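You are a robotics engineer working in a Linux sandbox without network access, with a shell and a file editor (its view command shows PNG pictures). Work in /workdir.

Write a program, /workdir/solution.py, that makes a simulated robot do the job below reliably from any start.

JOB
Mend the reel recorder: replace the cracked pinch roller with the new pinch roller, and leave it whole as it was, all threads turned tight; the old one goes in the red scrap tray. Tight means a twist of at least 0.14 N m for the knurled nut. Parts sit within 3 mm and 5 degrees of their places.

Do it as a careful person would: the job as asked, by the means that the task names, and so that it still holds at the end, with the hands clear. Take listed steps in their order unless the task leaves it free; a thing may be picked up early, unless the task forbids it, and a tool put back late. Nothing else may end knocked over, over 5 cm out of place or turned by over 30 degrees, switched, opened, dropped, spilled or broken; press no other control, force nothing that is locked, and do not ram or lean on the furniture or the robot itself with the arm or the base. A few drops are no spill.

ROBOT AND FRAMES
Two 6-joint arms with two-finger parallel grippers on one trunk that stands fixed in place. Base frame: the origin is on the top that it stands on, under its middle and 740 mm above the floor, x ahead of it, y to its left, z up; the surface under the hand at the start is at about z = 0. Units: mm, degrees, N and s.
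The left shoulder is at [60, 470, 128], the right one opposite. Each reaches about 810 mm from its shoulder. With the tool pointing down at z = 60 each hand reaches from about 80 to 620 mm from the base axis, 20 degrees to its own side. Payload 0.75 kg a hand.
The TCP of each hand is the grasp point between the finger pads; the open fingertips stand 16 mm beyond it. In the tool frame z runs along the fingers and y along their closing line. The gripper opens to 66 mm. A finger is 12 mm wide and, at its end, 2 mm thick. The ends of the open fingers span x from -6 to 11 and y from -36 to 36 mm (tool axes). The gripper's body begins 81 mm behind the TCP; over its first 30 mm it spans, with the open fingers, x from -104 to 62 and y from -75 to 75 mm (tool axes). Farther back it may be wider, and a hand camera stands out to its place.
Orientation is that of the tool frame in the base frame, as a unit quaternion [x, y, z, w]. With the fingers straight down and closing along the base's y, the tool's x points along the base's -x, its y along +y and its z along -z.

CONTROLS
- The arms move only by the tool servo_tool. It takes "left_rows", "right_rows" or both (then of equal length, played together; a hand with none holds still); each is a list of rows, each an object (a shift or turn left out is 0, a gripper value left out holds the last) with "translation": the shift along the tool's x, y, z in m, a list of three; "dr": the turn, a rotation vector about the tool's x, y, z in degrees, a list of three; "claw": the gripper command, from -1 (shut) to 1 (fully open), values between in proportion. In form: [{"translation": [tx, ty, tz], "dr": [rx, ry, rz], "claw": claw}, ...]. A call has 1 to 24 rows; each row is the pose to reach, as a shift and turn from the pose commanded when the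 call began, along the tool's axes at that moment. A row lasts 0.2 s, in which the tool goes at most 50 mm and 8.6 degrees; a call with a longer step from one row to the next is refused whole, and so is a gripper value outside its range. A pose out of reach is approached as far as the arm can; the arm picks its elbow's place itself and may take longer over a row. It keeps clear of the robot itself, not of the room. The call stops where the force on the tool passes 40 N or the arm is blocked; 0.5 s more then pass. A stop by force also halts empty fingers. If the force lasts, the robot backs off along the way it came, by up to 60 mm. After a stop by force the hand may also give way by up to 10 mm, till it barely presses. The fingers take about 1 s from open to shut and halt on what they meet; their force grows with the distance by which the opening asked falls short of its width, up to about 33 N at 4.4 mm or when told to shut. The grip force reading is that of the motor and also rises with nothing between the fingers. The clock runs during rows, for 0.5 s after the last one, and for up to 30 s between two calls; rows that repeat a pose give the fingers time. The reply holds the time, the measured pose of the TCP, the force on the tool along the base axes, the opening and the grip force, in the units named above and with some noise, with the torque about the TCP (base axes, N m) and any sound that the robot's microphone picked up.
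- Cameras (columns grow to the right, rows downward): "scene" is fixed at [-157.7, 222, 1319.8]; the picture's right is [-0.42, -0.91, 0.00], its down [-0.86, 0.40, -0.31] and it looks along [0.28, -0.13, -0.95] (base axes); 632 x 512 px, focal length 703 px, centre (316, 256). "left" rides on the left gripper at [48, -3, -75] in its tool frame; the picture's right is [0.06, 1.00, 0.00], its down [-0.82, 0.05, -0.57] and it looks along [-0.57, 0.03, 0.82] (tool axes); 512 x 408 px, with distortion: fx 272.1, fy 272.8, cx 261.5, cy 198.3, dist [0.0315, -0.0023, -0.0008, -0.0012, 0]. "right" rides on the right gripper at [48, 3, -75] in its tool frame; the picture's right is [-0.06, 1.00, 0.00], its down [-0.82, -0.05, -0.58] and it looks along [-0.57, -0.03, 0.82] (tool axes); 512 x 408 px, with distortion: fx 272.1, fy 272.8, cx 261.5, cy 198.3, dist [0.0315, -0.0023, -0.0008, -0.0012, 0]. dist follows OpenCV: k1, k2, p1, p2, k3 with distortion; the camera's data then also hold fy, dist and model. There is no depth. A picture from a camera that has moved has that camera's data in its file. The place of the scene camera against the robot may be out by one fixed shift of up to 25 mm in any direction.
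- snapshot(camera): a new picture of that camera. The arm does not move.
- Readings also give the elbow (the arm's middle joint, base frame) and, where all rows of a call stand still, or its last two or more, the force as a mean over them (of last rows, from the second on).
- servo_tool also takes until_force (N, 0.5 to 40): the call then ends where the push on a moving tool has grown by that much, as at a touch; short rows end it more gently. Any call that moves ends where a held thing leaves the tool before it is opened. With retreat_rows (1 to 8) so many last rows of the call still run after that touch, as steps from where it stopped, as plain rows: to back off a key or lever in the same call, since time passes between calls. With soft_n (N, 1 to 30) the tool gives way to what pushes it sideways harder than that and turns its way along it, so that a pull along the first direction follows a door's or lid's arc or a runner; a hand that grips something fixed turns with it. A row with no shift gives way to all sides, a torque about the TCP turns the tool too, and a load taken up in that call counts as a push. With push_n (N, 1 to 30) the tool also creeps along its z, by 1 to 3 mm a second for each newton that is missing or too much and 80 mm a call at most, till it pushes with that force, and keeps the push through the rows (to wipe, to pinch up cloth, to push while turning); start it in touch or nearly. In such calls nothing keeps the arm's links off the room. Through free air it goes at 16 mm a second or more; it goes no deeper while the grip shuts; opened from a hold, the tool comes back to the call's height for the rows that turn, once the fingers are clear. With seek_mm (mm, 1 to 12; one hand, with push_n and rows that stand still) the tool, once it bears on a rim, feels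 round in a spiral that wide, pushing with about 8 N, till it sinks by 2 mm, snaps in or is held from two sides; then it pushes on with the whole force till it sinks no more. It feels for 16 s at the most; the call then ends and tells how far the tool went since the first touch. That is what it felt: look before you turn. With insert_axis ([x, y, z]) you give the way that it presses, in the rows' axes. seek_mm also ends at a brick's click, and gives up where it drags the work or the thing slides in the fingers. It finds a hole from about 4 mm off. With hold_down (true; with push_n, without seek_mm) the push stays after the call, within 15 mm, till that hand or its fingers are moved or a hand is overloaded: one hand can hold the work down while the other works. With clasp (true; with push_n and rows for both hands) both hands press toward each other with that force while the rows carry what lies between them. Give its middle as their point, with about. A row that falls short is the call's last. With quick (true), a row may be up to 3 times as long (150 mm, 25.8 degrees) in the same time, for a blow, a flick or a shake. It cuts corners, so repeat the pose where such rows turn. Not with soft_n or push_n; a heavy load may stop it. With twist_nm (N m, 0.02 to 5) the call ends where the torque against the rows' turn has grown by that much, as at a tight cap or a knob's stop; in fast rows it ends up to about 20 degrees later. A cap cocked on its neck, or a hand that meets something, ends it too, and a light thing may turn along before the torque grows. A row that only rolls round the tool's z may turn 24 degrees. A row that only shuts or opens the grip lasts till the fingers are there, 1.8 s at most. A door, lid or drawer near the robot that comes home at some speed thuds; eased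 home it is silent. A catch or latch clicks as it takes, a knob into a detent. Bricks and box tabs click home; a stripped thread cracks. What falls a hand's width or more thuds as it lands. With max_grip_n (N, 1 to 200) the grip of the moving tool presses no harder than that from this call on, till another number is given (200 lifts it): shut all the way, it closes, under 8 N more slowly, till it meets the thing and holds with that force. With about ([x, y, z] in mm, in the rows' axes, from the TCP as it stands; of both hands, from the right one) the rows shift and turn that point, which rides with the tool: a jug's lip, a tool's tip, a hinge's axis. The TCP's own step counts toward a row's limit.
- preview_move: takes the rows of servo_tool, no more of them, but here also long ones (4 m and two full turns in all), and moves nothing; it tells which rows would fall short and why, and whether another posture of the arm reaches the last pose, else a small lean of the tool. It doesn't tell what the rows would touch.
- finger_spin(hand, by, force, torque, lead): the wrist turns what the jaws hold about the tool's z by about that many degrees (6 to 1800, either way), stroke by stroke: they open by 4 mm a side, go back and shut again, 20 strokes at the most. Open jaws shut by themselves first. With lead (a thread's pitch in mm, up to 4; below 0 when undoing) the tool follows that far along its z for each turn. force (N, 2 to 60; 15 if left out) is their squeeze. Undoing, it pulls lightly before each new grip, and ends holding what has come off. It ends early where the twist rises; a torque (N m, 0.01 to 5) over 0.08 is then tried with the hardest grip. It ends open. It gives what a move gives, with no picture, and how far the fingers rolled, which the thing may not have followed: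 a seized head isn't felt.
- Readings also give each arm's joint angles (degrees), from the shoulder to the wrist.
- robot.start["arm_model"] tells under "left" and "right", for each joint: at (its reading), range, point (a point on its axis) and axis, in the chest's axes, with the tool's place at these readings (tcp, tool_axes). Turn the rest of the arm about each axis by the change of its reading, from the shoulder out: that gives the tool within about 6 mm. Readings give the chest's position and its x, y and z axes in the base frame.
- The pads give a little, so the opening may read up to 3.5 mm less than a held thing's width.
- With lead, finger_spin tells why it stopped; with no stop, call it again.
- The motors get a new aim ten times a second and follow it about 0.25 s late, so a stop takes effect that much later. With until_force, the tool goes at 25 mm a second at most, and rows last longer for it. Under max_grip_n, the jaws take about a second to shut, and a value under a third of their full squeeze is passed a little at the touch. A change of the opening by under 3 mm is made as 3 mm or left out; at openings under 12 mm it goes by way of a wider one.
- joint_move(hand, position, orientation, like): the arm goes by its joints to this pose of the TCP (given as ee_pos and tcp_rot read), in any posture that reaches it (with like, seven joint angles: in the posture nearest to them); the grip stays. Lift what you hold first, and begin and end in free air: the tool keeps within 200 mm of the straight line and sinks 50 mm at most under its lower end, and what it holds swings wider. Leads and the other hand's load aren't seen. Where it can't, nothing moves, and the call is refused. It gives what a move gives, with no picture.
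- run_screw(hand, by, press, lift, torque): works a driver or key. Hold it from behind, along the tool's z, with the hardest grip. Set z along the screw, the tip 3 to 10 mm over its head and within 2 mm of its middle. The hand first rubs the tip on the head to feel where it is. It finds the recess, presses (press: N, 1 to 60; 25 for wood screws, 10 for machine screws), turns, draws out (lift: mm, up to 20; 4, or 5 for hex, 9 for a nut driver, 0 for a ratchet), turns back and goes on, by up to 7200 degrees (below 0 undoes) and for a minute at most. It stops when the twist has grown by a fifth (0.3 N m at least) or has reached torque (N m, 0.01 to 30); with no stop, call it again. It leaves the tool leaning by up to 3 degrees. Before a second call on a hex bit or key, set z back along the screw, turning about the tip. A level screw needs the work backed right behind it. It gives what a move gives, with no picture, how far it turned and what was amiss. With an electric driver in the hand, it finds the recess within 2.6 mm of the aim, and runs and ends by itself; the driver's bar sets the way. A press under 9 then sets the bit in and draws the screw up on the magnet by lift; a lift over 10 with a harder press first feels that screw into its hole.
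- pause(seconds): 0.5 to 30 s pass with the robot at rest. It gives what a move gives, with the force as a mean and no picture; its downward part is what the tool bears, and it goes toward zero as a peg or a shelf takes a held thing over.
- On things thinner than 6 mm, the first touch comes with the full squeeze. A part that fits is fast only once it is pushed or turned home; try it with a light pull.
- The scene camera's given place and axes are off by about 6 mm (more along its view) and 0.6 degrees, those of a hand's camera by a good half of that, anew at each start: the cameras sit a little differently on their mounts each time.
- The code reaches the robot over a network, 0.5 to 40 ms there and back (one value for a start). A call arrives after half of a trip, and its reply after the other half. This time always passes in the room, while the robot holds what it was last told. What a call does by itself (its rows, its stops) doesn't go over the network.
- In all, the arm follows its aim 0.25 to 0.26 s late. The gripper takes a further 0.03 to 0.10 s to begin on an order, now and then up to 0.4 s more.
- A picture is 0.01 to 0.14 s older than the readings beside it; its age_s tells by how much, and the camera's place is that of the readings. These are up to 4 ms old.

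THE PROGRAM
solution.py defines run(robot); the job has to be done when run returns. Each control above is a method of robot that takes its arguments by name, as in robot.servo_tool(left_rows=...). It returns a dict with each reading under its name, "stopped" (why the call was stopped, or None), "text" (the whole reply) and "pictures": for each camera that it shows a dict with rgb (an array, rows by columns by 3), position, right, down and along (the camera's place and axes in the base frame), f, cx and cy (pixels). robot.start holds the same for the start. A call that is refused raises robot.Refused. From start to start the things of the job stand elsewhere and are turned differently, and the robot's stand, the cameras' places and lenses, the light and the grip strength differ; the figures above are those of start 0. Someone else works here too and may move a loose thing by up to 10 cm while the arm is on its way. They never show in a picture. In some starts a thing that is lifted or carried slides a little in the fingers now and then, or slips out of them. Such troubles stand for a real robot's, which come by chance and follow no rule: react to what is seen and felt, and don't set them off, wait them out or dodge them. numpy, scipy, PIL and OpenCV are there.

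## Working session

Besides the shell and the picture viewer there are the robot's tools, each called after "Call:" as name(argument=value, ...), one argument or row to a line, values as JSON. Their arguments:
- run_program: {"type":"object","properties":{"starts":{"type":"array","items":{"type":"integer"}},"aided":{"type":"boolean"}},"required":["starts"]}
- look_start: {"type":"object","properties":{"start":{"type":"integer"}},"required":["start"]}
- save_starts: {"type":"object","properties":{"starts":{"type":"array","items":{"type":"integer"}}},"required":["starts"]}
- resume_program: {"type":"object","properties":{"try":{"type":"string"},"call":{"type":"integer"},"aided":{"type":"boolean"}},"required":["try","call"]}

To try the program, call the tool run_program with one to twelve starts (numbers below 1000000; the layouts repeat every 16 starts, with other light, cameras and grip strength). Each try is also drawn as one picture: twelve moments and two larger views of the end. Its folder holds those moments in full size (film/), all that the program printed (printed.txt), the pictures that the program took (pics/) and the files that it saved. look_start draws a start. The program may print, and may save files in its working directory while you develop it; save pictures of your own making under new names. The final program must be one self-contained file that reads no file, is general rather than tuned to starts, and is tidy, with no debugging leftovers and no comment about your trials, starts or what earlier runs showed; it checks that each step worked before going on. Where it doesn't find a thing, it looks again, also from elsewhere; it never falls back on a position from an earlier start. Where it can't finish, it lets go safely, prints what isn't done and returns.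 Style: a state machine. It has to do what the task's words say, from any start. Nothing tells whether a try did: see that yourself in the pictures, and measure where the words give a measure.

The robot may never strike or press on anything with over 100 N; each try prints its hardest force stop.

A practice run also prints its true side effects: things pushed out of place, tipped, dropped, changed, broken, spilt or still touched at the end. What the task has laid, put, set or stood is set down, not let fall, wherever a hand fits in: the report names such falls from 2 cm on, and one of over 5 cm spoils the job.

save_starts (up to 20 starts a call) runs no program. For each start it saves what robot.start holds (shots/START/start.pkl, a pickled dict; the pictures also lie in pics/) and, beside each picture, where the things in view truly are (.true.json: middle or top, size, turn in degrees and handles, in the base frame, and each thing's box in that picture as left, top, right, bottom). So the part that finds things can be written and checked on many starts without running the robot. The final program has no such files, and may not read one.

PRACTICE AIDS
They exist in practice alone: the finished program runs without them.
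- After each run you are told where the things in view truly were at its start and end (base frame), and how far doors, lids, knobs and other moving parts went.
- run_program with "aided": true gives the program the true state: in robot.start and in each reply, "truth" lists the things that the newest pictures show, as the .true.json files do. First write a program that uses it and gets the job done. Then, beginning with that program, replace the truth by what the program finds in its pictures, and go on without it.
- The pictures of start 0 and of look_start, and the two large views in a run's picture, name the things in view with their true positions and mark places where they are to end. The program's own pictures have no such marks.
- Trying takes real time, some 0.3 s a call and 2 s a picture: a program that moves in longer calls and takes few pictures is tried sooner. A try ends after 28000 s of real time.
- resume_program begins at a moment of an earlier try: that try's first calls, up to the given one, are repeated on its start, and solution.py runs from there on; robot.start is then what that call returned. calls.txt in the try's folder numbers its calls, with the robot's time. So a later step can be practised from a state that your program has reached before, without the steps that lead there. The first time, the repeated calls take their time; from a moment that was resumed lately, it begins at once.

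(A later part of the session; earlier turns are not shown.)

View /workdir/v/a.png

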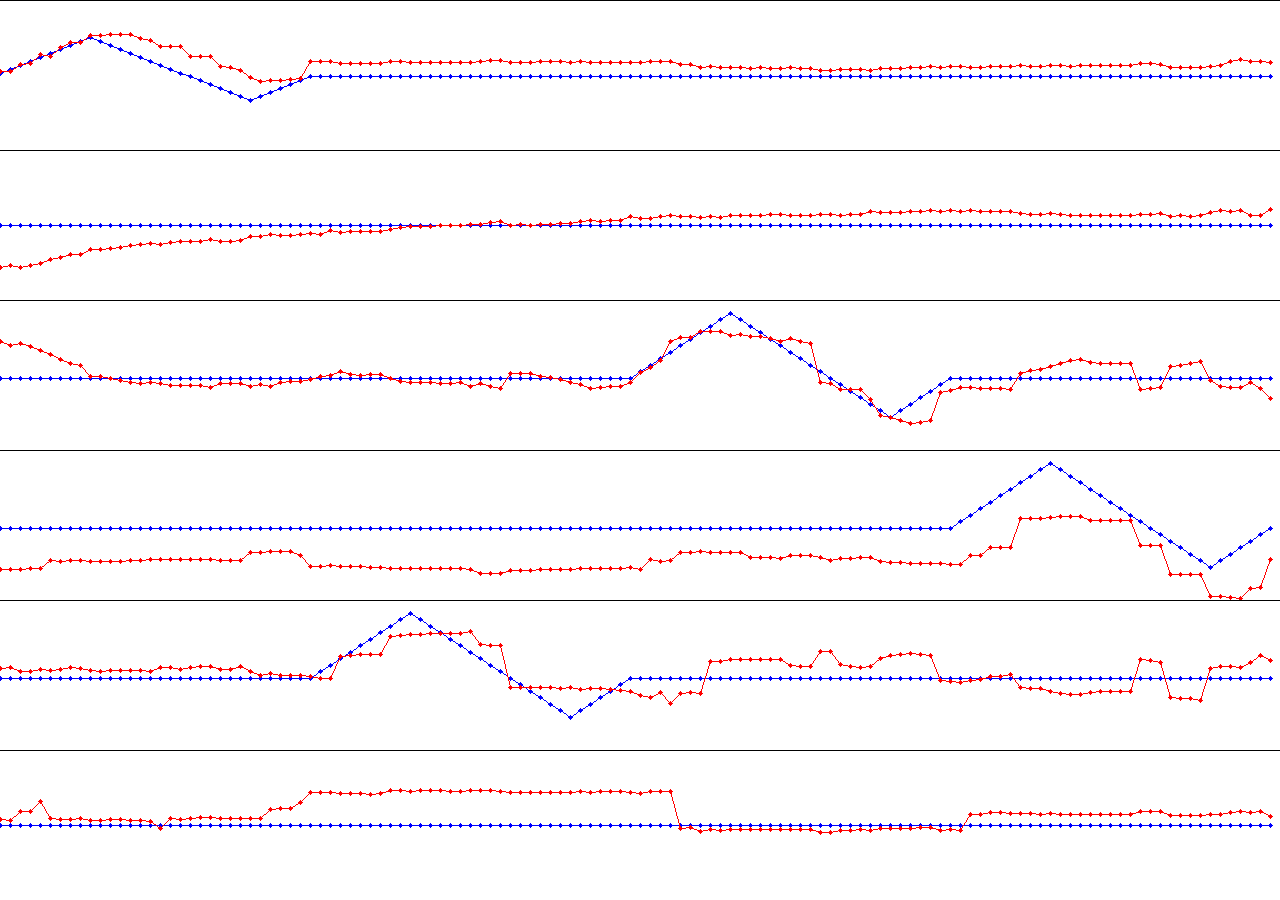

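```bash
cd /workdir; ls dev dev/src runs; wc -l dev/src/*.py dev/*.py
```

```text
dev:
A.pkl
A2.pkl
A3.pkl
ba.py
ba.txt
ba2.py
ba3.py
build.sh
common.py
e1.py
e2.py
e3.py
e4.py
e5.py
e6.py
e7.py
fing.py
geo.py
hooks.py
kin.py
kinlib.py
lib0.py
m1.py
mont.py
src
t_reach.py
t_scene.py

dev/src:
10_geometry.py
20_shapes.py
30_vision.py
40_arm.py

runs:
002_start1
003_start0
004_start0
005_start0
005_start12
005_start3
006_start3
007_start3
008_start3
009_start3
010_start0
   97 dev/src/10_geometry.py
   51 dev/src/20_shapes.py
  175 dev/src/30_vision.py
  259 dev/src/40_arm.py
  118 dev/ba.py
   30 dev/ba2.py
   16 dev/ba3.py
    9 dev/common.py
   13 dev/e1.py
   31 dev/e2.py
   38 dev/e3.py
   15 dev/e4.py
   38 dev/e5.py
   28 dev/e6.py
   15 dev/e7.py
   46 dev/fing.py
   22 dev/geo.py
   45 dev/hooks.py
   43 dev/kin.py
   25 dev/kinlib.py
   59 dev/lib0.py
   19 dev/m1.py
   12 dev/mont.py
   12 dev/t_reach.py
    9 dev/t_scene.py
 1225 total
```

```bash
cd /workdir/dev; cat src/10_geometry.py src/20_shapes.py
```

```text
import cv2
import numpy as np
from scipy.ndimage import map_coordinates
from scipy.spatial.transform import Rotation


class Trouble(Exception):
    """A step cannot be completed."""


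# ---------------------------------------------------------------- geometry

def turn(vector):
    """Rotation matrix of a rotation vector given in degrees."""
    return cv2.Rodrigues(np.radians(np.asarray(vector, float)))[0]


def turn_of(matrix):
    """Rotation vector, in degrees, of a rotation matrix."""
    return Rotation.from_matrix(matrix).as_rotvec(degrees=True)


def frame(place=(0, 0, 0), axes=np.eye(3)):
    pose = np.eye(4)
    pose[:3, :3], pose[:3, 3] = axes, place
    return pose


def carry(pose, points):
    """Points of the frame `pose`, expressed in its parent frame."""
    return np.asarray(points, float) @ pose[:3, :3].T + pose[:3, 3]


def inverse(pose):
    return frame(-pose[:3, :3].T @ pose[:3, 3], pose[:3, :3].T)


def nudged(pose, step):
    """The pose shifted by step[:3] and turned about its own origin by step[3:], in the parent's axes."""
    return frame(pose[:3, 3] + step[:3], turn(step[3:]) @ pose[:3, :3])


def step_between(start, end):
    return np.r_[end[:3, 3] - start[:3, 3], turn_of(end[:3, :3] @ start[:3, :3].T)]


def hand_down(place, heading):
    """Tool pose with the fingers straight down and the hand camera facing `heading`."""
    return frame(place, turn([0, 0, heading]) @ np.diag([-1.0, 1.0, -1.0]))


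def jacobian(function, x, step=1e-3):
    here = function(x)
    return np.stack([(function(x + step * unit) - here) / step for unit in np.eye(len(x))], -1)


def unit(vectors):
    return vectors / np.maximum(np.linalg.norm(vectors, axis=-1, keepdims=True), 1e-9)


# An outline is an array (n, 3, 3): for each sample its point, the edge's direction there,
# and a direction that leads to the edge's brighter side.

def segment(start, end, brighter, count):
    start, end = np.asarray(start, float), np.asarray(end, float)
    points = start + np.linspace(0.05, 0.95, count)[:, None] * (end - start)
    return np.stack(np.broadcast_arrays(points, unit(end - start), np.asarray(brighter, float)), 1)


def rectangle(x0, x1, y0, y1, z, outward, spacing):
    nx, ny = max(3, int((x1 - x0) / spacing)), max(3, int((y1 - y0) / spacing))
    return np.concatenate([segment((x0, y0, z), (x1, y0, z), (0, -outward, 0), nx),
                           segment((x0, y1, z), (x1, y1, z), (0, outward, 0), nx),
                           segment((x0, y0, z), (x0, y1, z), (-outward, 0, 0), ny),
                           segment((x1, y0, z), (x1, y1, z), (outward, 0, 0), ny)])


def circle(centre, radius, outward, count):
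    angle = np.arange(count) * 2 * np.pi / count
    radial = np.stack([np.cos(angle), np.sin(angle), 0 * angle], 1)
    return np.stack([np.asarray(centre) + radius * radial, np.cross([0, 0, 1], radial), outward * radial], 1)


def carry_outline(pose, outline):
    moved = outline @ pose[:3, :3].T
    moved[:, 0] += pose[:3, 3]
    return moved


def cylinder(x, y, radius, foot, top):
    """Points whose hull is an upright cylinder."""
    return np.concatenate([circle((x, y, z), radius, 1, 20)[:, 0] for z in (foot, top)])


def box(x0, x1, y0, y1, z0, z1):
    return np.array([(x, y, z) for x in (x0, x1) for y in (y0, y1) for z in (z0, z1)], float)


# ---------------------------------------------------------------- shapes of the things
# All work is planned in the recorder's frame: origin on the table under its middle,
# x along its front edge to the right, y from its front edge to its back, z up.

BOARD_TOP = 12.0
DECK_TOP = 66.0
POST = np.array([23.95, -45.9])
POST_TOP = 104.0
COVER_SEAT = np.array([0.0, -42.95, DECK_TOP])
COVER_SIZE = np.array([117.0, 45.0, 47.0])
FINGERTIP = 16.0
FULL_OPENING = 66.0

REELS = ((-63.9, 36.95, 100.0), (63.9, 36.95, 20.0))
REEL_TOP = 78.4
DECK_EDGES = np.concatenate([rectangle(-122, 122, -92.05, 92.05, DECK_TOP, -1, 4),
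                             rectangle(-112.3, -70.5, -76.4, -43.1, DECK_TOP, -1, 3.5)])
PLATE_EDGES = rectangle(-55.2, 55.2, -62.05, -23.85, 70.3, 1, 2.5)
REEL_EDGES = np.concatenate(
    [circle((x, y, REEL_TOP), 52.0, -1, 60) for x, y, _ in REELS]
    + [circle((x + 30.95 * np.cos(angle), y + 30.95 * np.sin(angle), REEL_TOP), 14.75, 1, 24)
       for x, y, first in REELS for angle in np.radians(first + np.array([0, 120, 240]))])
REEL_BODIES = [cylinder(x, y, 54, DECK_TOP, REEL_TOP) for x, y, _ in REELS]
PLATE_BODIES = [box(-49, -14, -44, -28, 70, 83), cylinder(24, -30, 3.5, 70, 90)]
COVER_STRIPE = rectangle(-50.05, 50.05, -4.1, 4.1, 47.5, -1, 3)
COVER_BODY = box(-59.5, 59.5, -23.5, 23.5, 0, 48)

# Silhouette lines of a finger in tool axes, with y counted outward from its pad.
FINGER_BACK = np.array([(8.08, 2.13, 16.0), (14.07, 15.19, -14.0)])
FINGER_END = np.array([(5.5, 0.03, 17.6), (-1.0, 0.03, 15.9)])
FINGER_FRONT = np.array([(-2.8, 0.23, 14.0), (-12.95, 3.06, -14.0)])


def finger_edges(opening):
    edges = []
    for side in (-1, 1):
        for line, brighter, count in ((FINGER_BACK, (0, 0, 1), 18), (FINGER_END, (0, -side, 0), 6),
                                      (FINGER_FRONT, (0, -side, 0), 18)):
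            start, end = (line + [0, opening / 2, 0]) * [1, side, 1]
            edges.append(segment(start, end, brighter, count))
    return np.concatenate(edges)


def finger_bodies(opening):
    """Convex pieces, in tool axes, that hide what lies behind the fingers."""
    blade = np.array([(8.1, 0, 16.3), (8.1, 2.1, 16.3), (-2.1, 0, 16.3), (19, 26, -39), (19, 5, -39),
                      (-27, 7, -53), (-27, 50, -53)])
    carriage = box(-27, 24, 14, 90, -60, -38.5)
    return [(piece + [0, opening / 2, 0]) * [1, side, 1] for side in (-1, 1) for piece in (blade, carriage)]
```

```bash
cd /workdir/dev; cat src/30_vision.py
```

```text
# ---------------------------------------------------------------- pictures

class View:
    """One picture, its lens, and the pose of its camera."""

    def __init__(self, picture):
        self.rgb = cv2.GaussianBlur(np.asarray(picture["rgb"], np.float32), (0, 0), 0.7)
        self.grey = self.rgb.mean(2)
        self.focal = np.array([picture["f"], picture.get("fy", picture["f"])])
        self.centre = np.array([picture["cx"], picture["cy"]])
        self.lens = np.asarray(picture.get("dist", np.zeros(5)), float)
        axes = np.array([picture["right"], picture["down"], picture["along"]]).T
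        self.reported = frame(picture["position"], Rotation.from_matrix(axes).as_matrix())
        self.pose = self.reported
        self.blind = np.zeros(self.grey.shape, bool)

    def pixels(self, points, pose=None):
        """Where points fall in the picture; those behind the camera fall far outside it."""
        local = carry(inverse(self.pose if pose is None else pose), points)
        depth = np.maximum(local[..., 2], 1.0)
        x, y = local[..., 0] / depth, local[..., 1] / depth
        r2 = np.minimum(x * x + y * y, 3.0)
        k1, k2, p1, p2, k3 = self.lens
        radial = 1 + r2 * (k1 + r2 * (k2 + r2 * k3))
        bent = np.stack([x * radial + 2 * p1 * x * y + p2 * (r2 + 2 * x * x),
                         y * radial + 2 * p2 * x * y + p1 * (r2 + 2 * y * y)], -1)
        return bent * self.focal + self.centre

    def shadow(self, bodies, margin=3, pose=None):
        """Mask of the pixels that convex bodies cover."""
        mask = np.zeros(self.grey.shape, np.uint8)
        for body in bodies:
            corners = np.clip(self.pixels(body, pose), -5000, 5000).astype(np.int32)
            cv2.fillConvexPoly(mask, cv2.convexHull(corners), 1)
        return cv2.dilate(mask, np.ones((2 * margin + 1,) * 2, np.uint8)) > 0

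    def shows(self, pixels, mask=None):
        height, width = self.grey.shape
        inside = np.all((pixels > 3) & (pixels < [width - 4, height - 4]), -1)
        spots = np.where(inside[..., None], pixels, 0).astype(int)
        return inside & ~(self.blind if mask is None else mask)[spots[..., 1], spots[..., 0]]

    def trace(self, outline, pose=None):
        """Pixels of an outline's samples, and unit normals there toward the brighter side."""
        points, along, brighter = outline[:, 0], outline[:, 1], outline[:, 2]
        pixels = self.pixels(points, pose)
        normals = unit(self.pixels(points + 0.1 * along, pose) - pixels) @ [[0, 1], [-1, 0]]
        side = np.sign(np.sum(normals * (self.pixels(points + 0.1 * brighter, pose) - pixels), 1))
        return pixels, normals * side[:, None]

    def colours(self, pixels):
        where = [pixels[..., 1], pixels[..., 0]]
        return np.stack([map_coordinates(self.rgb[..., k], where, order=1, mode="nearest") for k in range(3)], -1)

    def nearest_edges(self, pixels, normals, reach, signed):
        """Offsets along the normals to the clearest edges within reach, and which of them are real."""
        offsets = np.arange(-reach - 1, reach + 1.01, 0.5)
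        line = pixels[:, None] + offsets[:, None] * normals[:, None]
        sideways = (normals @ [[0, 1], [-1, 0]])[:, None]
        profile = sum(self.colours(line + k * sideways) for k in (-1.2, 0, 1.2)) / 3
        slope = profile[:, 2:] - profile[:, :-2]
        slope = slope.mean(-1) if signed else np.sqrt(np.mean(slope ** 2, -1))
        offsets, level = offsets[1:-1], profile[:, 1:-1].mean(-1) + 15
        before, here, after = slope[:, :-2], slope[:, 1:-1], slope[:, 2:]
        peaks = (here >= before) & (here > after) & (here > 0.035 * level[:, 1:-1])
        merit = peaks * np.sqrt(np.abs(here)) * np.exp(-0.5 * (offsets[1:-1] / reach) ** 2)
        rows, best = np.arange(len(pixels)), merit.argmax(1)
        a, b, c = before[rows, best], here[rows, best], after[rows, best]
        return offsets[best + 1] + 0.25 * (a - c) / np.minimum(a - 2 * b + c, -1e-6), peaks[rows, best]

    def from_above(self, centre, half, z, scale):
        """The plane at height z redrawn as a map, rows along y, with a mask of what the picture shows of it."""
        xs = centre[0] + np.arange(-half[0], half[0], 1 / scale)
        ys = centre[1] + np.arange(-half[1], half[1], 1 / scale)
        grid = np.stack(np.broadcast_arrays(xs[None], ys[:, None], z), -1)
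        pixels = self.pixels(grid).astype(np.float32)
        return cv2.remap(self.rgb, pixels[..., 0], pixels[..., 1], cv2.INTER_LINEAR), self.shows(pixels), grid


class Fit:
    """Parameters adjusted, against a Gaussian prior, until a traced outline lies on the picture's edges."""

    def __init__(self, view, trace, visible, prior, spread, reaches, signed=True, start=None):
        weight = np.linalg.inv(spread if np.ndim(spread) == 2 else np.diag(np.square(spread)))
        self.x = np.array(prior if start is None else start, float)
        for reach in reaches:
            pixels, normals = trace(self.x)
            seen = visible(self.x, pixels)
            offsets, real = view.nearest_edges(pixels, normals, reach, signed)
            real &= seen
            slopes = np.einsum("nk,nkp->np", normals, jacobian(lambda x: trace(x)[0], self.x))
            step = np.zeros(len(self.x))
            for scale in np.geomspace(max(reach / 2, 0.6), max(reach / 6, 0.35), 6):
                trust = real / (1 + ((offsets - slopes @ step) / scale) ** 2) ** 1.5 / max(0.6, scale) ** 2
                information = weight + slopes.T @ (slopes * trust[:, None])
                step = np.linalg.solve(information, slopes.T @ (trust * offsets) + weight @ (prior - self.x))
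            self.x = self.x + step
        self.covariance = np.linalg.inv(information)
        self.seen, self.pixels = seen, trace(self.x)[0]
        self.matched = real & (np.abs(offsets - slopes @ step) < 0.7)
        self.count = int(self.matched.sum())
        self.share = self.count / max(seen.sum(), 1)


def search_outline(view, outline, centre, half, z, yaws, scale=0.5):
    """Best places (score, x, y, yaw) of a roughly flat outline near the plane at height z."""
    extent = np.abs(outline[:, 0, :2]).max() * 1.3
    colours, shown, grid = view.from_above(centre, np.add(half, extent), z, scale)
    level = np.log(cv2.GaussianBlur(colours.mean(2), (0, 0), 0.7) + 15)
    slope = np.stack(np.gradient(level)[::-1], -1)
    shown = cv2.erode(shown.astype(np.uint8), np.ones((3, 3), np.uint8))
    slope *= (shown / (np.linalg.norm(slope, axis=-1) + 0.04))[..., None]
    slope = cv2.GaussianBlur(slope.astype(np.float32), (0, 0), 1.2)
    eye, middle = view.pose[:3, 3], int(extent * scale)
    found = []
    for yaw in yaws:
        turned = carry_outline(frame((*centre, 0), turn([0, 0, yaw])), outline)
        flat = eye + (turned[:, 0] - eye) * (z - eye[2]) / (turned[:, 0, 2:] - eye[2])
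        spots = np.clip(np.rint((flat[:, :2] - centre) * scale).astype(int) + middle, 0, 2 * middle)
        stencil = np.zeros((2 * middle + 1, 2 * middle + 1, 2), np.float32)
        np.add.at(stencil, (spots[:, 1], spots[:, 0]), turned[:, 2, :2])
        score = cv2.matchTemplate(slope, stencil, cv2.TM_CCORR)
        row, column = np.unravel_index(score.argmax(), score.shape)
        found.append((score.max() / len(outline), *grid[row + middle, column + middle, :2], yaw))
    return sorted(found, reverse=True)


class Recorder:
    """What the recorder looks like in its present state."""

    def __init__(self):
        self.covered = True
        self.stack_top = 107.0

    def outline(self):
        """Its edges, and which of them lie lower than the reels."""
        own = carry_outline(frame(COVER_SEAT), COVER_STRIPE) if self.covered else PLATE_EDGES
        edges = np.concatenate([own, DECK_EDGES, REEL_EDGES])
        return edges, edges[:, 0, 2]

    def unhidden(self, view, pose, pixels):
        heights = self.outline()[1]
        if self.covered:
            tall = [COVER_BODY + COVER_SEAT]
        else:
            tall = PLATE_BODIES + [cylinder(*POST, 13, 72, self.stack_top), cylinder(*POST, 4, 70, POST_TOP)]
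        return (view.shows(pixels)
                & (view.shows(pixels, view.shadow(tall, 2, pose)) | (heights > POST_TOP))
                & (view.shows(pixels, view.shadow(REEL_BODIES, 1, pose)) | (heights >= REEL_TOP)))

    def fit_camera(self, view, spread, reaches, start=None):
        """Fits the step from view.pose to the camera's true pose."""
        edges = self.outline()[0]
        return Fit(view, lambda x: view.trace(edges, nudged(view.pose, x)),
                   lambda x, pixels: self.unhidden(view, nudged(view.pose, x), pixels),
                   np.zeros(6), spread, reaches, start=start)

    def search(self, view, centre, half, yaws, tries=3):
        """Poses, in the frame of view.pose, where the recorder may stand; the likeliest first."""
        found = search_outline(view, self.outline()[0], np.asarray(centre, float), half, DECK_TOP, yaws)
        return [frame((x, y, 0), turn([0, 0, yaw])) for _, x, y, yaw in found[:tries]]

    def find_from_afar(self, view):
        """The recorder's rough pose in the base frame from the scene camera, or None."""
        best = None
        for place in self.search(view, (330, 0), (280, 380), range(0, 360, 3)):
            view.pose = inverse(place) @ view.reported
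            fit = self.fit_camera(view, [20, 20, 20, 0.5, 0.5, 2], (5, 4, 3, 2))
            if fit.share > 0.35 and (best is None or fit.count > best[0]):
                best = fit.count, view.reported @ inverse(nudged(view.pose, fit.x))
        if best is None:
            return None
        return frame((*best[1][:2, 3], 0), turn([0, 0, turn_of(best[1][:3, :3])[2]]))
```

```bash
cd /workdir/dev; cat src/40_arm.py; cat hooks.py common.py build.sh e7.py
```

```text
# ---------------------------------------------------------------- the arms

JOINTS = [0, 1, 3, 4, 5, 6]


class Chain:
    """Kinematics of one arm in the base frame; angles in degrees."""

    def __init__(self, model, chest):
        self.at = np.array(model["at"])[JOINTS]
        self.axes = unit(np.array(model["axis"])[JOINTS] @ chest[:3, :3].T)
        self.points = carry(chest, np.array(model["point"])[JOINTS])
        self.tool = chest @ frame(model["tcp"], Rotation.from_matrix(np.array(model["tool_axes"]).T).as_matrix())

    def forward(self, angles):
        """The tool's pose, and its shift and turn for one degree of each joint."""
        pose, axes, points = np.eye(4), [], []
        for axis, point, angle in zip(self.axes, self.points, angles - self.at):
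            axes.append(pose[:3, :3] @ axis)
            points.append(carry(pose, point))
            swing = turn(axis * angle)
            pose = pose @ frame(point - swing @ point, swing)
        pose = pose @ self.tool
        return pose, np.vstack([np.radians(np.cross(axes, pose[:3, 3] - points)).T, np.transpose(axes)])

    def solve(self, pose, angles):
        for _ in range(40):
            here, slopes = self.forward(angles)
            step = np.linalg.lstsq(slopes, step_between(here, pose), rcond=None)[0]
            size = np.abs(step).max()
            angles = angles + step * min(1, 15 / max(size, 1e-9))
            if size < 1e-3:
                return angles
        raise Trouble("a pose is out of reach")


class Friction:
    """Each joint rests a dead band's half width behind its command; middle and width are learnt."""

    def __init__(self):
        self.state = np.stack([np.zeros(6), [0.2, 1.1, 0.5, 0.5, 0.4, 0.2]], 1)
        self.spread = np.array([np.diag([width, 0.3 * width]) ** 2 for width in self.state[:, 1]])

    def lead(self, directions):
        return self.state[:, 0] + directions * self.state[:, 1]

    def learn(self, directions, lags):
        for j in np.flatnonzero(directions):
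            row = np.array([1.0, directions[j]])
            self.spread[j] += np.diag([0.04, 0.02]) ** 2
            gain = self.spread[j] @ row / (row @ self.spread[j] @ row + 0.12 ** 2)
            self.state[j] += gain * (lags[j] - row @ self.state[j])
            self.spread[j] -= np.outer(gain, row @ self.spread[j])
        self.state[:, 1] = np.clip(self.state[:, 1], 0.03, 2.0)

    def forget_middle(self):
        self.spread[:, 0, 0] += (2 * self.state[:, 1]) ** 2


class Arm:
    """One arm. Its camera keeps a Kalman filter of how its readings map to the recorder's frame."""

    OFFSETS, MOUNT, STAND, LOCAL = slice(0, 6), slice(6, 12), slice(12, 16), slice(16, 22)
    STAND_SPREAD = np.array([20.0, 20.0, 3.0, 2.0])
    LOCAL_SPREAD = np.array([0.5, 0.5, 0.5, 0.12, 0.12, 0.12])

    def __init__(self, robot, side, recorder):
        self.robot, self.side, self.recorder = robot, side, recorder
        start = robot.start
        self.chain = Chain(start["arm_model"][side], frame(start["chest position"], np.array(start["chest axes"]).T))
        self.friction = Friction()
        self.read(start)
        self.command = self.reading
        self.mount = inverse(self.reading) @ View(start["pictures"][side]).reported
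        self.errors = np.zeros(22)
        self.doubt = np.diag(np.r_[1.2, 0.6, 0.6, 2.5, 2.5, 2.5, [4.0] * 3, [0.3] * 3,
                                   self.STAND_SPREAD, self.LOCAL_SPREAD] ** 2)
        self.stand = np.eye(4)
        self.last_look = self.reading
        self.knows_fingers = False
        self.load = []

    # --- readings

    def read(self, reply):
        side = self.side
        self.reading = frame(reply[side + "_ee_pos"], Rotation.from_quat(reply[side + "_tcp_rot"]).as_matrix())
        self.angles = self.chain.solve(self.reading, np.array(reply[side + "_joint angles"])[JOINTS])
        self.opening = reply[side + "_opening"]
        self.reply = reply

    def recorder_pose(self, errors=None):
        x, y, z, yaw = (self.errors if errors is None else errors)[self.STAND]
        return nudged(self.stand, np.array([x, y, z, 0, 0, yaw]))

    def tool(self, errors=None):
        """The tool's true pose in the recorder's frame."""
        errors = self.errors if errors is None else errors
        in_base = self.chain.forward(self.angles + errors[self.OFFSETS])[0]
        return nudged(inverse(self.recorder_pose(errors)) @ in_base, errors[self.LOCAL])

    def camera(self, errors=None):
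        errors = self.errors if errors is None else errors
        return self.tool(errors) @ nudged(self.mount, errors[self.MOUNT])

    def angles_for(self, pose, near):
        offsets = self.errors[self.OFFSETS]
        return self.chain.solve(self.recorder_pose() @ nudged(pose, -self.errors[self.LOCAL]), near + offsets) - offsets

    # --- seeing

    def expect_recorder(self, stand):
        """Starts afresh from a rough pose of the recorder in the base frame."""
        self.stand, self.errors[self.STAND] = stand, 0
        self.doubt[self.STAND, :], self.doubt[:, self.STAND] = 0, 0
        self.doubt[self.STAND, self.STAND] = np.diag(self.STAND_SPREAD ** 2)

    def absorb(self, slopes, fit, step):
        """Kalman update from a fit whose prior was the filter's own prediction."""
        prior = slopes @ self.doubt @ slopes.T
        gain = self.doubt @ slopes.T @ np.linalg.inv(prior)
        self.errors = self.errors + gain @ step
        self.doubt = self.doubt - gain @ (prior - fit.covariance) @ gain.T

    def find_fingers(self, view):
        """Fixes the camera's mount against the open fingers, which it sees as dark shapes."""
        edges = finger_edges(FULL_OPENING)
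        level = np.log(view.grey + 10)

        def trace(x):
            return view.trace(edges, nudged(self.mount, x))

        def contrast(x):
            pixels, normals = trace(x)
            outside, inside = (map_coordinates(level, (pixels + k * normals).T[::-1], order=1) for k in (4, -4))
            return np.mean(np.minimum(outside - inside, 1.0) - 0.5 * inside)

        shifts = np.arange(-12, 12.1, 1.5)
        start = max((np.array([x, y, z, 0, 0, 0]) for x in shifts for y in shifts for z in shifts[::2]), key=contrast)
        prior = self.errors[self.MOUNT]
        fit = Fit(view, trace, lambda x, pixels: view.shows(pixels), prior, self.doubt[self.MOUNT, self.MOUNT],
                  (6, 4, 3, 2), start=start)
        if fit.share > 0.6:
            self.absorb(np.eye(22)[self.MOUNT], fit, fit.x - prior)
            self.knows_fingers = True

    def look(self):
        """A picture from this hand, posed in the recorder's frame; view.located tells whether that was seen."""
        view = View(self.robot.snapshot(camera=self.side)["pictures"][self.side])
        if not self.knows_fingers and self.opening > FULL_OPENING - 1:
            self.find_fingers(view)
        view.blind = view.shadow(finger_bodies(self.opening) + self.load, 3, nudged(self.mount, self.errors[self.MOUNT]))

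        moved = step_between(self.last_look, self.reading)
        kept = 0.97 * np.exp(-np.linalg.norm(moved[:3]) / 120 - np.linalg.norm(moved[3:]) / 60)
        self.last_look = self.reading
        self.errors[self.LOCAL] *= kept
        self.doubt[self.LOCAL, :] *= kept
        self.doubt[:, self.LOCAL] *= kept
        self.doubt[self.LOCAL, self.LOCAL] += (1 - kept ** 2) * np.diag(self.LOCAL_SPREAD ** 2)

        view.pose = self.camera()
        slopes = jacobian(lambda errors: step_between(view.pose, self.camera(errors)), self.errors)
        spread = slopes @ self.doubt @ slopes.T
        if np.sqrt(spread[0, 0] + spread[1, 1]) > 6:
            places = self.recorder.search(view, (0, 0), (70, 70), range(-12, 13, 2))
            fits = [self.recorder.fit_camera(view, spread, (12, 9, 6, 4, 3, 2, 2),
                                             step_between(view.pose, inverse(place) @ view.pose)) for place in places]
        else:
            fits = [self.recorder.fit_camera(view, spread, (4, 3, 2))]
            if fits[0].share < 0.6:
                fits.append(self.recorder.fit_camera(view, spread, (14, 10, 7, 4, 3, 2)))
        view.fit = fit = max(fits, key=lambda fit: fit.count)
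        view.located = fit.count >= 30 and fit.share >= 0.5
        if view.located:
            self.absorb(slopes, fit, fit.x)
            view.pose = nudged(view.pose, fit.x)
            self.errors[self.LOCAL] += step_between(self.tool(), view.pose @ inverse(self.camera()) @ self.tool())
        view.tool = self.tool()
        return view

    # --- moving

    def send(self, poses, opening=None, **options):
        """Plays commanded poses, given in the base frame as the readings count it."""
        back = inverse(self.command)
        rows = [{"translation": (step[:3, 3] / 1000).tolist(), "dr": turn_of(step[:3, :3]).tolist()}
                for step in (back @ pose for pose in poses)]
        if opening is not None:
            rows[0]["claw"] = float(np.clip(2 * opening / FULL_OPENING - 1, -1, 1))
        self.read(self.robot.servo_tool(**{self.side + "_rows": rows}, **options))
        self.command = poses[-1]
        if self.reply["stopped"]:
            self.lose_command()
        return not self.reply["stopped"]

    def lose_command(self):
        """After a call that moved the command by itself, take it to be where the arm rests."""
        self.command = self.chain.forward(self.angles + self.friction.lead(np.zeros(6)))[0]
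        self.friction.forget_middle()

    def follow(self, path, free=True, **options):
        """Runs through joint angles, each command leading its joint by the dead band."""
        before = previous = self.angles
        directions, poses = np.zeros(6), []
        for angles in path:
            moving = np.abs(angles - previous) > 0.02
            directions = np.where(moving, np.sign(angles - previous), directions)
            previous = np.where(moving, angles, previous)
            aim = angles + self.friction.lead(directions)
            goal, last = self.chain.forward(aim)[0], poses[-1] if poses else self.command
            step = step_between(last, goal)
            parts = int(max(np.linalg.norm(step[:3]) / 48, np.linalg.norm(step[3:]) / 8.3)) + 1
            poses += [nudged(last, step * (k + 1) / parts) for k in range(parts)]
        poses.append(poses[-1])
        for first in range(0, len(poses), 24):
            if not self.send(poses[first:first + 24], **options):
                return False
        if free:
            slid = (self.angles - before) * directions > 0.15
            self.friction.learn(directions * slid, aim - self.angles)
        return True

    def move(self, goal, speed=130.0, **options):
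        """A straight, eased move to a pose of the recorder's frame; speed in mm/s."""
        start = self.tool()
        step = step_between(start, goal)
        count = int(max(np.linalg.norm(step[:3]) / (0.2 * speed), np.linalg.norm(step[3:]) / 5.5)) + 1
        path, angles = [], self.angles
        for share in np.linspace(0, 1, count + 1)[1:]:
            angles = self.angles_for(nudged(start, step * (share + np.sin(np.pi * share) * 0.15)), angles)
            path.append(angles)
        return self.follow(path, **options)

    def settle(self, goal, across=0.5, along=1.0, lean=0.7, tries=10):
        """Works the fingertips to within `across` and `along` (mm) and `lean` (degrees) of a pose."""
        tip = frame((0, 0, FINGERTIP))
        tolerance = np.array([across, across, along, lean, lean, 2 * lean])
        for attempt in range(tries + 1):
            miss = step_between(self.tool() @ tip, goal @ tip) / tolerance
            if max(np.hypot(*miss[:2]), abs(miss[2]), np.hypot(*miss[3:5]), abs(miss[5])) < 1:
                return True
            if attempt == tries:
                return False
            pose, slopes = self.chain.forward(self.angles + self.errors[self.OFFSETS])
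            slopes[:3] += np.cross(np.radians(slopes[3:].T), pose[:3, 2] * FINGERTIP).T
            slopes = np.kron(np.eye(2), self.recorder_pose()[:3, :3].T) @ slopes / tolerance[:, None]
            for joints in ([0], [3], [4], [3, 4], [0, 4], [0, 2, 4], [0, 1, 4], [0, 3, 4, 5], [0, 2, 3, 4, 5], range(6)):
                step = np.zeros(6)
                step[joints] = np.linalg.lstsq(slopes[:, joints], miss, rcond=None)[0]
                left = miss - slopes @ step
                if max(2 * np.hypot(*left[:2]), *np.abs(left[2:])) < 0.7:
                    break
            self.follow([self.angles + step * share for share in (0.6, 1.0)])

    def set_opening(self, opening, force=200):
        self.send([self.command], opening=opening, max_grip_n=force)


# ================= dev hooks
import pickle, time
np.set_printoptions(suppress=True, linewidth=200, precision=2)
LOG = []
SAVE = True
def fmt(pose):
    e = Rotation.from_matrix(pose[:3, :3] @ np.diag([-1., 1., -1.])).as_euler('ZYX', degrees=True)
    return '%s ypr %s' % (pose[:3, 3].round(1), e.round(1))
def say(arm, tag=''):
    r = arm.reply
    print(f"[{r['time_s']}] {tag} {arm.side[0]} tip", fmt(arm.tool() @ frame((0, 0, 16))), 'open', arm.opening, r[arm.side + '_grip_force'], 'F', r[arm.side + '_wrist_force'], r['stopped'] or '')
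def extra(arm):
    keys = ('time_s', 'left_', 'right_', 'chest', 'left joints', 'right joints')
    t = [l for l in arm.reply['text'].split('\n') if not l.startswith(keys)]
    if t: print('   TEXT', t)
class Tap:
    def __init__(s, robot): s.r = robot; s.start = robot.start; s.Refused = robot.Refused; s.n = 0; s.last = None; s.truth = robot.start.get('truth')
    def __getattr__(s, name):
        def call(**kw):
            r = getattr(s.r, name)(**kw); s.n += 1
            if name == 'snapshot': s.last = r
            s.truth = r.get('truth', s.truth)
            return r
        return call
_look = Arm.look
def look(self, *a, **k):
    t0 = time.process_time(); before = self.tool()
    v = _look(self, *a, **k)
    v.n = self.robot.n
    if VERBOSE or not v.located: print(f'   look#{self.robot.n} {self.side[0]} n={v.fit.count} share={v.fit.share:.2f} ok={v.located} d={step_between(before, self.tool())} cpu={time.process_time()-t0:.1f}')
    if SAVE: LOG.append(dict(n=self.robot.n, side=self.side, pic=self.robot.last['pictures'][self.side], pose=v.pose, tool=v.tool, opening=self.opening, blind=np.packbits(v.blind), located=v.located,
        covered=self.recorder.covered, stack_top=self.recorder.stack_top, truth=self.robot.last.get('truth'), stand=self.recorder_pose(), tag=TAG[0]))
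    return v
Arm.look = look
VERBOSE = True
TAG = ['']
def dump(): pickle.dump(LOG, open('looks.pkl', 'wb'))
def true_of(robot, name):
    """true place in the recorder frame"""
    T = {t['name']: t for t in robot.truth if 'centre' in t}
    if 'reel recorder' in T: true_of.rec = T['reel recorder']
    rec = true_of.rec
    if name not in T: return None
    return carry(inverse(frame((*rec['centre'][:2], 0), turn([0, 0, rec['yaw']]))), T[name]['centre']).round(1), T[name].get('tilt'), T[name].get('yaw')
def setup(robot):
    rec = Recorder()
    L, R = Arm(robot, 'left', rec), Arm(robot, 'right', rec)
    stand = rec.find_from_afar(View(robot.start['pictures']['scene']))
    for a in (L, R): a.expect_recorder(stand)
    return rec, L, R
def park(a):
    s = 1 if a.side == 'left' else -1
    a.move(inverse(a.recorder_pose()) @ hand_down((270, s * 370, 270), -s * 30))
#!/bin/sh
# build.sh [extra files]  -> solution.py
cd /workdir/dev; cat src/*.py "$@" > ../solution.py
def run(robot):
    robot = Tap(robot)
    rec, L, R = setup(robot)
    park(R)
    L.move(hand_down((-40, -46, 220), 90)); L.move(hand_down((24, -46, 160), 90))
    qc = L.chain.solve(L.command, L.angles); out = []
    def go(tag, hold=1):
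        L.send([L.chain.forward(qc)[0]] * hold)
        v = View(robot.snapshot(camera='left')['pictures']['left'])
        q = L.chain.solve(v.reported @ inverse(L.mount), L.angles)
        out.append((tag, qc.copy(), q, L.angles.copy()))
    for j, d in ((0, .06), (4, .1), (2, .1), (3, .1)):
        for s in [1] * 10 + [-1] * 16 + [1] * 6:
            qc[j] += s * d; go(j, 2)
    pickle.dump(out, open('steps.pkl', 'wb'))
```

View /workdir/start0/pics/000_scene.png

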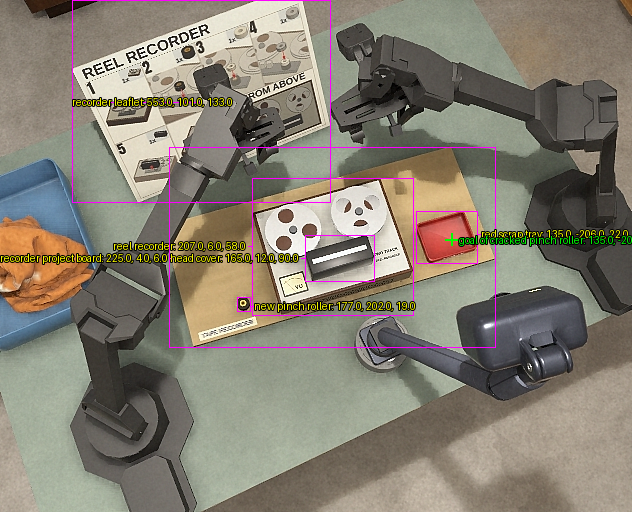

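```bash
cd /workdir/dev; cat e6.py e5.py mont.py; ls ../runs/009_start3 ../runs/009_start3/pics | head -60
```

```text
def setup(robot):
    rec = Recorder()
    L, R = Arm(robot, 'left', rec), Arm(robot, 'right', rec)
    stand = rec.find_from_afar(View(robot.start['pictures']['scene']))
    for a in (L, R): a.expect_recorder(stand)
    return rec, L, R
def park(a):
    s = 1 if a.side == 'left' else -1
    a.move(inverse(a.recorder_pose()) @ hand_down((270, s * 370, 270), -s * 30))
def run(robot):
    robot = Tap(robot)
    try:
        rec, L, R = setup(robot)
        park(L)
        for (x, y, z, h) in [(60, -10, 270, 180), (50, -50, 210, 135), (20, -60, 190, 90), (40, -43, 180, 180)]:
            R.move(hand_down((x, y, z), h)); say(R); R.look()
        print(R.errors, np.sqrt(np.diag(R.doubt)), R.friction.state.T)
        park(R)
        for (x, y, z, h) in [(-60, -10, 270, 0), (-50, -50, 210, 45), (0, -60, 190, 90), (-20, -43, 180, 0)]:
            L.move(hand_down((x, y, z), h)); say(L); L.look()
        print(L.errors, np.sqrt(np.diag(L.doubt)), L.friction.state.T)
        rng = np.random.default_rng(0)
        for k in range(8):
            g = hand_down((24 + rng.uniform(-8, 8), -46 + rng.uniform(-8, 8), 150 + rng.uniform(-12, 12)), 90)
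            L.move(g, speed=60); e0 = step_between(L.tool(), g); n = robot.n
            ok = L.settle(g, across=0.35, along=0.8, lean=0.5); print('miss', e0, 'settle', ok, robot.n - n, step_between(L.tool(), g)); L.look()
        print(L.friction.state.T)
    finally: dump()
def run(robot):
    W = World(robot); L, Rt = W.L, W.Rt
    rec = truth(robot.start, 'reel recorder'); yaw = rec['yaw']; o = np.array(rec['centre']) * [1, 1, 0]
    Rz = Rot.from_euler('z', yaw, degrees=True).as_matrix()
    P = lambda x, y, z: o + Rz @ np.array([x, y, z], float)
    C = Chain(robot.start['arm_model']['left'], np.array([0, 0, 128.]))
    st = dict(p=L.p, R=L.R)
    def meas(): return C.ik(L.p, L.R, np.radians(np.array(W.last['left_joint angles'])[JOINTS]))
    def play(poses, **kw):
        rows = [{'translation': list(st['R'].T @ (p - st['p']) / 1000), 'dr': list(Rot.from_matrix(st['R'].T @ R).as_rotvec(degrees=True))} for p, R in poses]
        if 'claw' in kw:
            c = kw.pop('claw')
            for r in rows: r['claw'] = c
        L.rows(rows, **kw); st['p'], st['R'] = poses[-1]
    def line(p, R, n):
        rv = Rot.from_matrix(R @ st['R'].T).as_rotvec()
        play([(st['p'] + (p - st['p']) * i / n, Rot.from_rotvec(rv * i / n).as_matrix() @ st['R']) for i in range(1, n + 1)])
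    def rep(tag):
        q = meas(); qc = C.ik(st['p'], st['R'], q); J = C.fk(q)[2]
        tau = J.T @ np.r_[np.array(W.last['left_wrist_force']) / 1000, W.last['left_wrist_torque']]
        print(tag, 'qc-q', np.degrees(qc - q).round(2), 'q', np.degrees(q - st.get('q0', q)).round(2), 'tau', tau.round(2), 'dp', (L.p - st['p']).round(1))
    np.set_printoptions(suppress=True, linewidth=200, formatter={'float': lambda x: '%5.2f' % x})
    rep('start')
    line(P(24, -46, 260), down(yaw + 90), 12); rep('up')
    line(P(24, -46, 160), down(yaw + 90), 5); rep('dn')
    q0 = st['q0'] = C.ik(st['p'], st['R'], meas())
    for s in [0.3, 0.6, 0.9, 1.2, 1.5, 1.8, 2.1, 2.4, 2.1, 1.8, 1.5, 1.2, .9, .6, .3, 0, -.3, -.6, -.9, -1.2, -1.5, -1.8, -2.1, -2.4]:
        play([C.fk(q0 + np.radians(s))[:2]]); rep('all %+.1f' % s)
    for c in (0.5, 0, -.5, 1):
        play([(st['p'], st['R'])], claw=c); rep('claw')
    for n in (8, 16, 24, 8, 16, 24):
        line(*C.fk(q0 + np.radians(np.random.choice([-2, 2], 6)))[:2], 3); rep('away')
        amp = np.radians([1., 1.5, 1.5, 1, 1, 1])
        play([C.fk(q0 + amp * (1 - i / (n - 1)) * (-1) ** (i // 2))[:2] for i in range(n)]); rep('dither %d' % n)
    for n in (1, 1, 2, 2):
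        line(*C.fk(q0 + np.radians(np.random.choice([-2, 2], 6)))[:2], 3); rep('away')
        line(*C.fk(q0)[:2], n); rep('back')
        W.call('pause', seconds=10); rep('pause10')
import sys, cv2, numpy as np
def mont(ims, out, cols=2, scale=1.0):
    ims=[cv2.imread(i) if isinstance(i,str) else i for i in ims]
    ims=[cv2.resize(i,None,fx=scale,fy=scale,interpolation=cv2.INTER_CUBIC if scale>1 else cv2.INTER_AREA) if scale!=1 else i for i in ims]
    h=max(i.shape[0] for i in ims); w=max(i.shape[1] for i in ims)
    rows=(len(ims)+cols-1)//cols
    M=np.zeros((h*rows,w*cols,3),np.uint8)
    for k,i in enumerate(ims):
        M[(k//cols)*h:(k//cols)*h+i.shape[0],(k%cols)*w:(k%cols)*w+i.shape[1]]=i
    cv2.imwrite(out,M)
if __name__=='__main__':
    mont(sys.argv[3:],'/workdir/v/a.png',int(sys.argv[1]),float(sys.argv[2]))
../runs/009_start3:
calls.txt
film
film.png
pics
printed.txt
solution.py

../runs/009_start3/pics:
000_left.json
000_left.png
000_right.json
000_right.png
000_scene.json
000_scene.png
```

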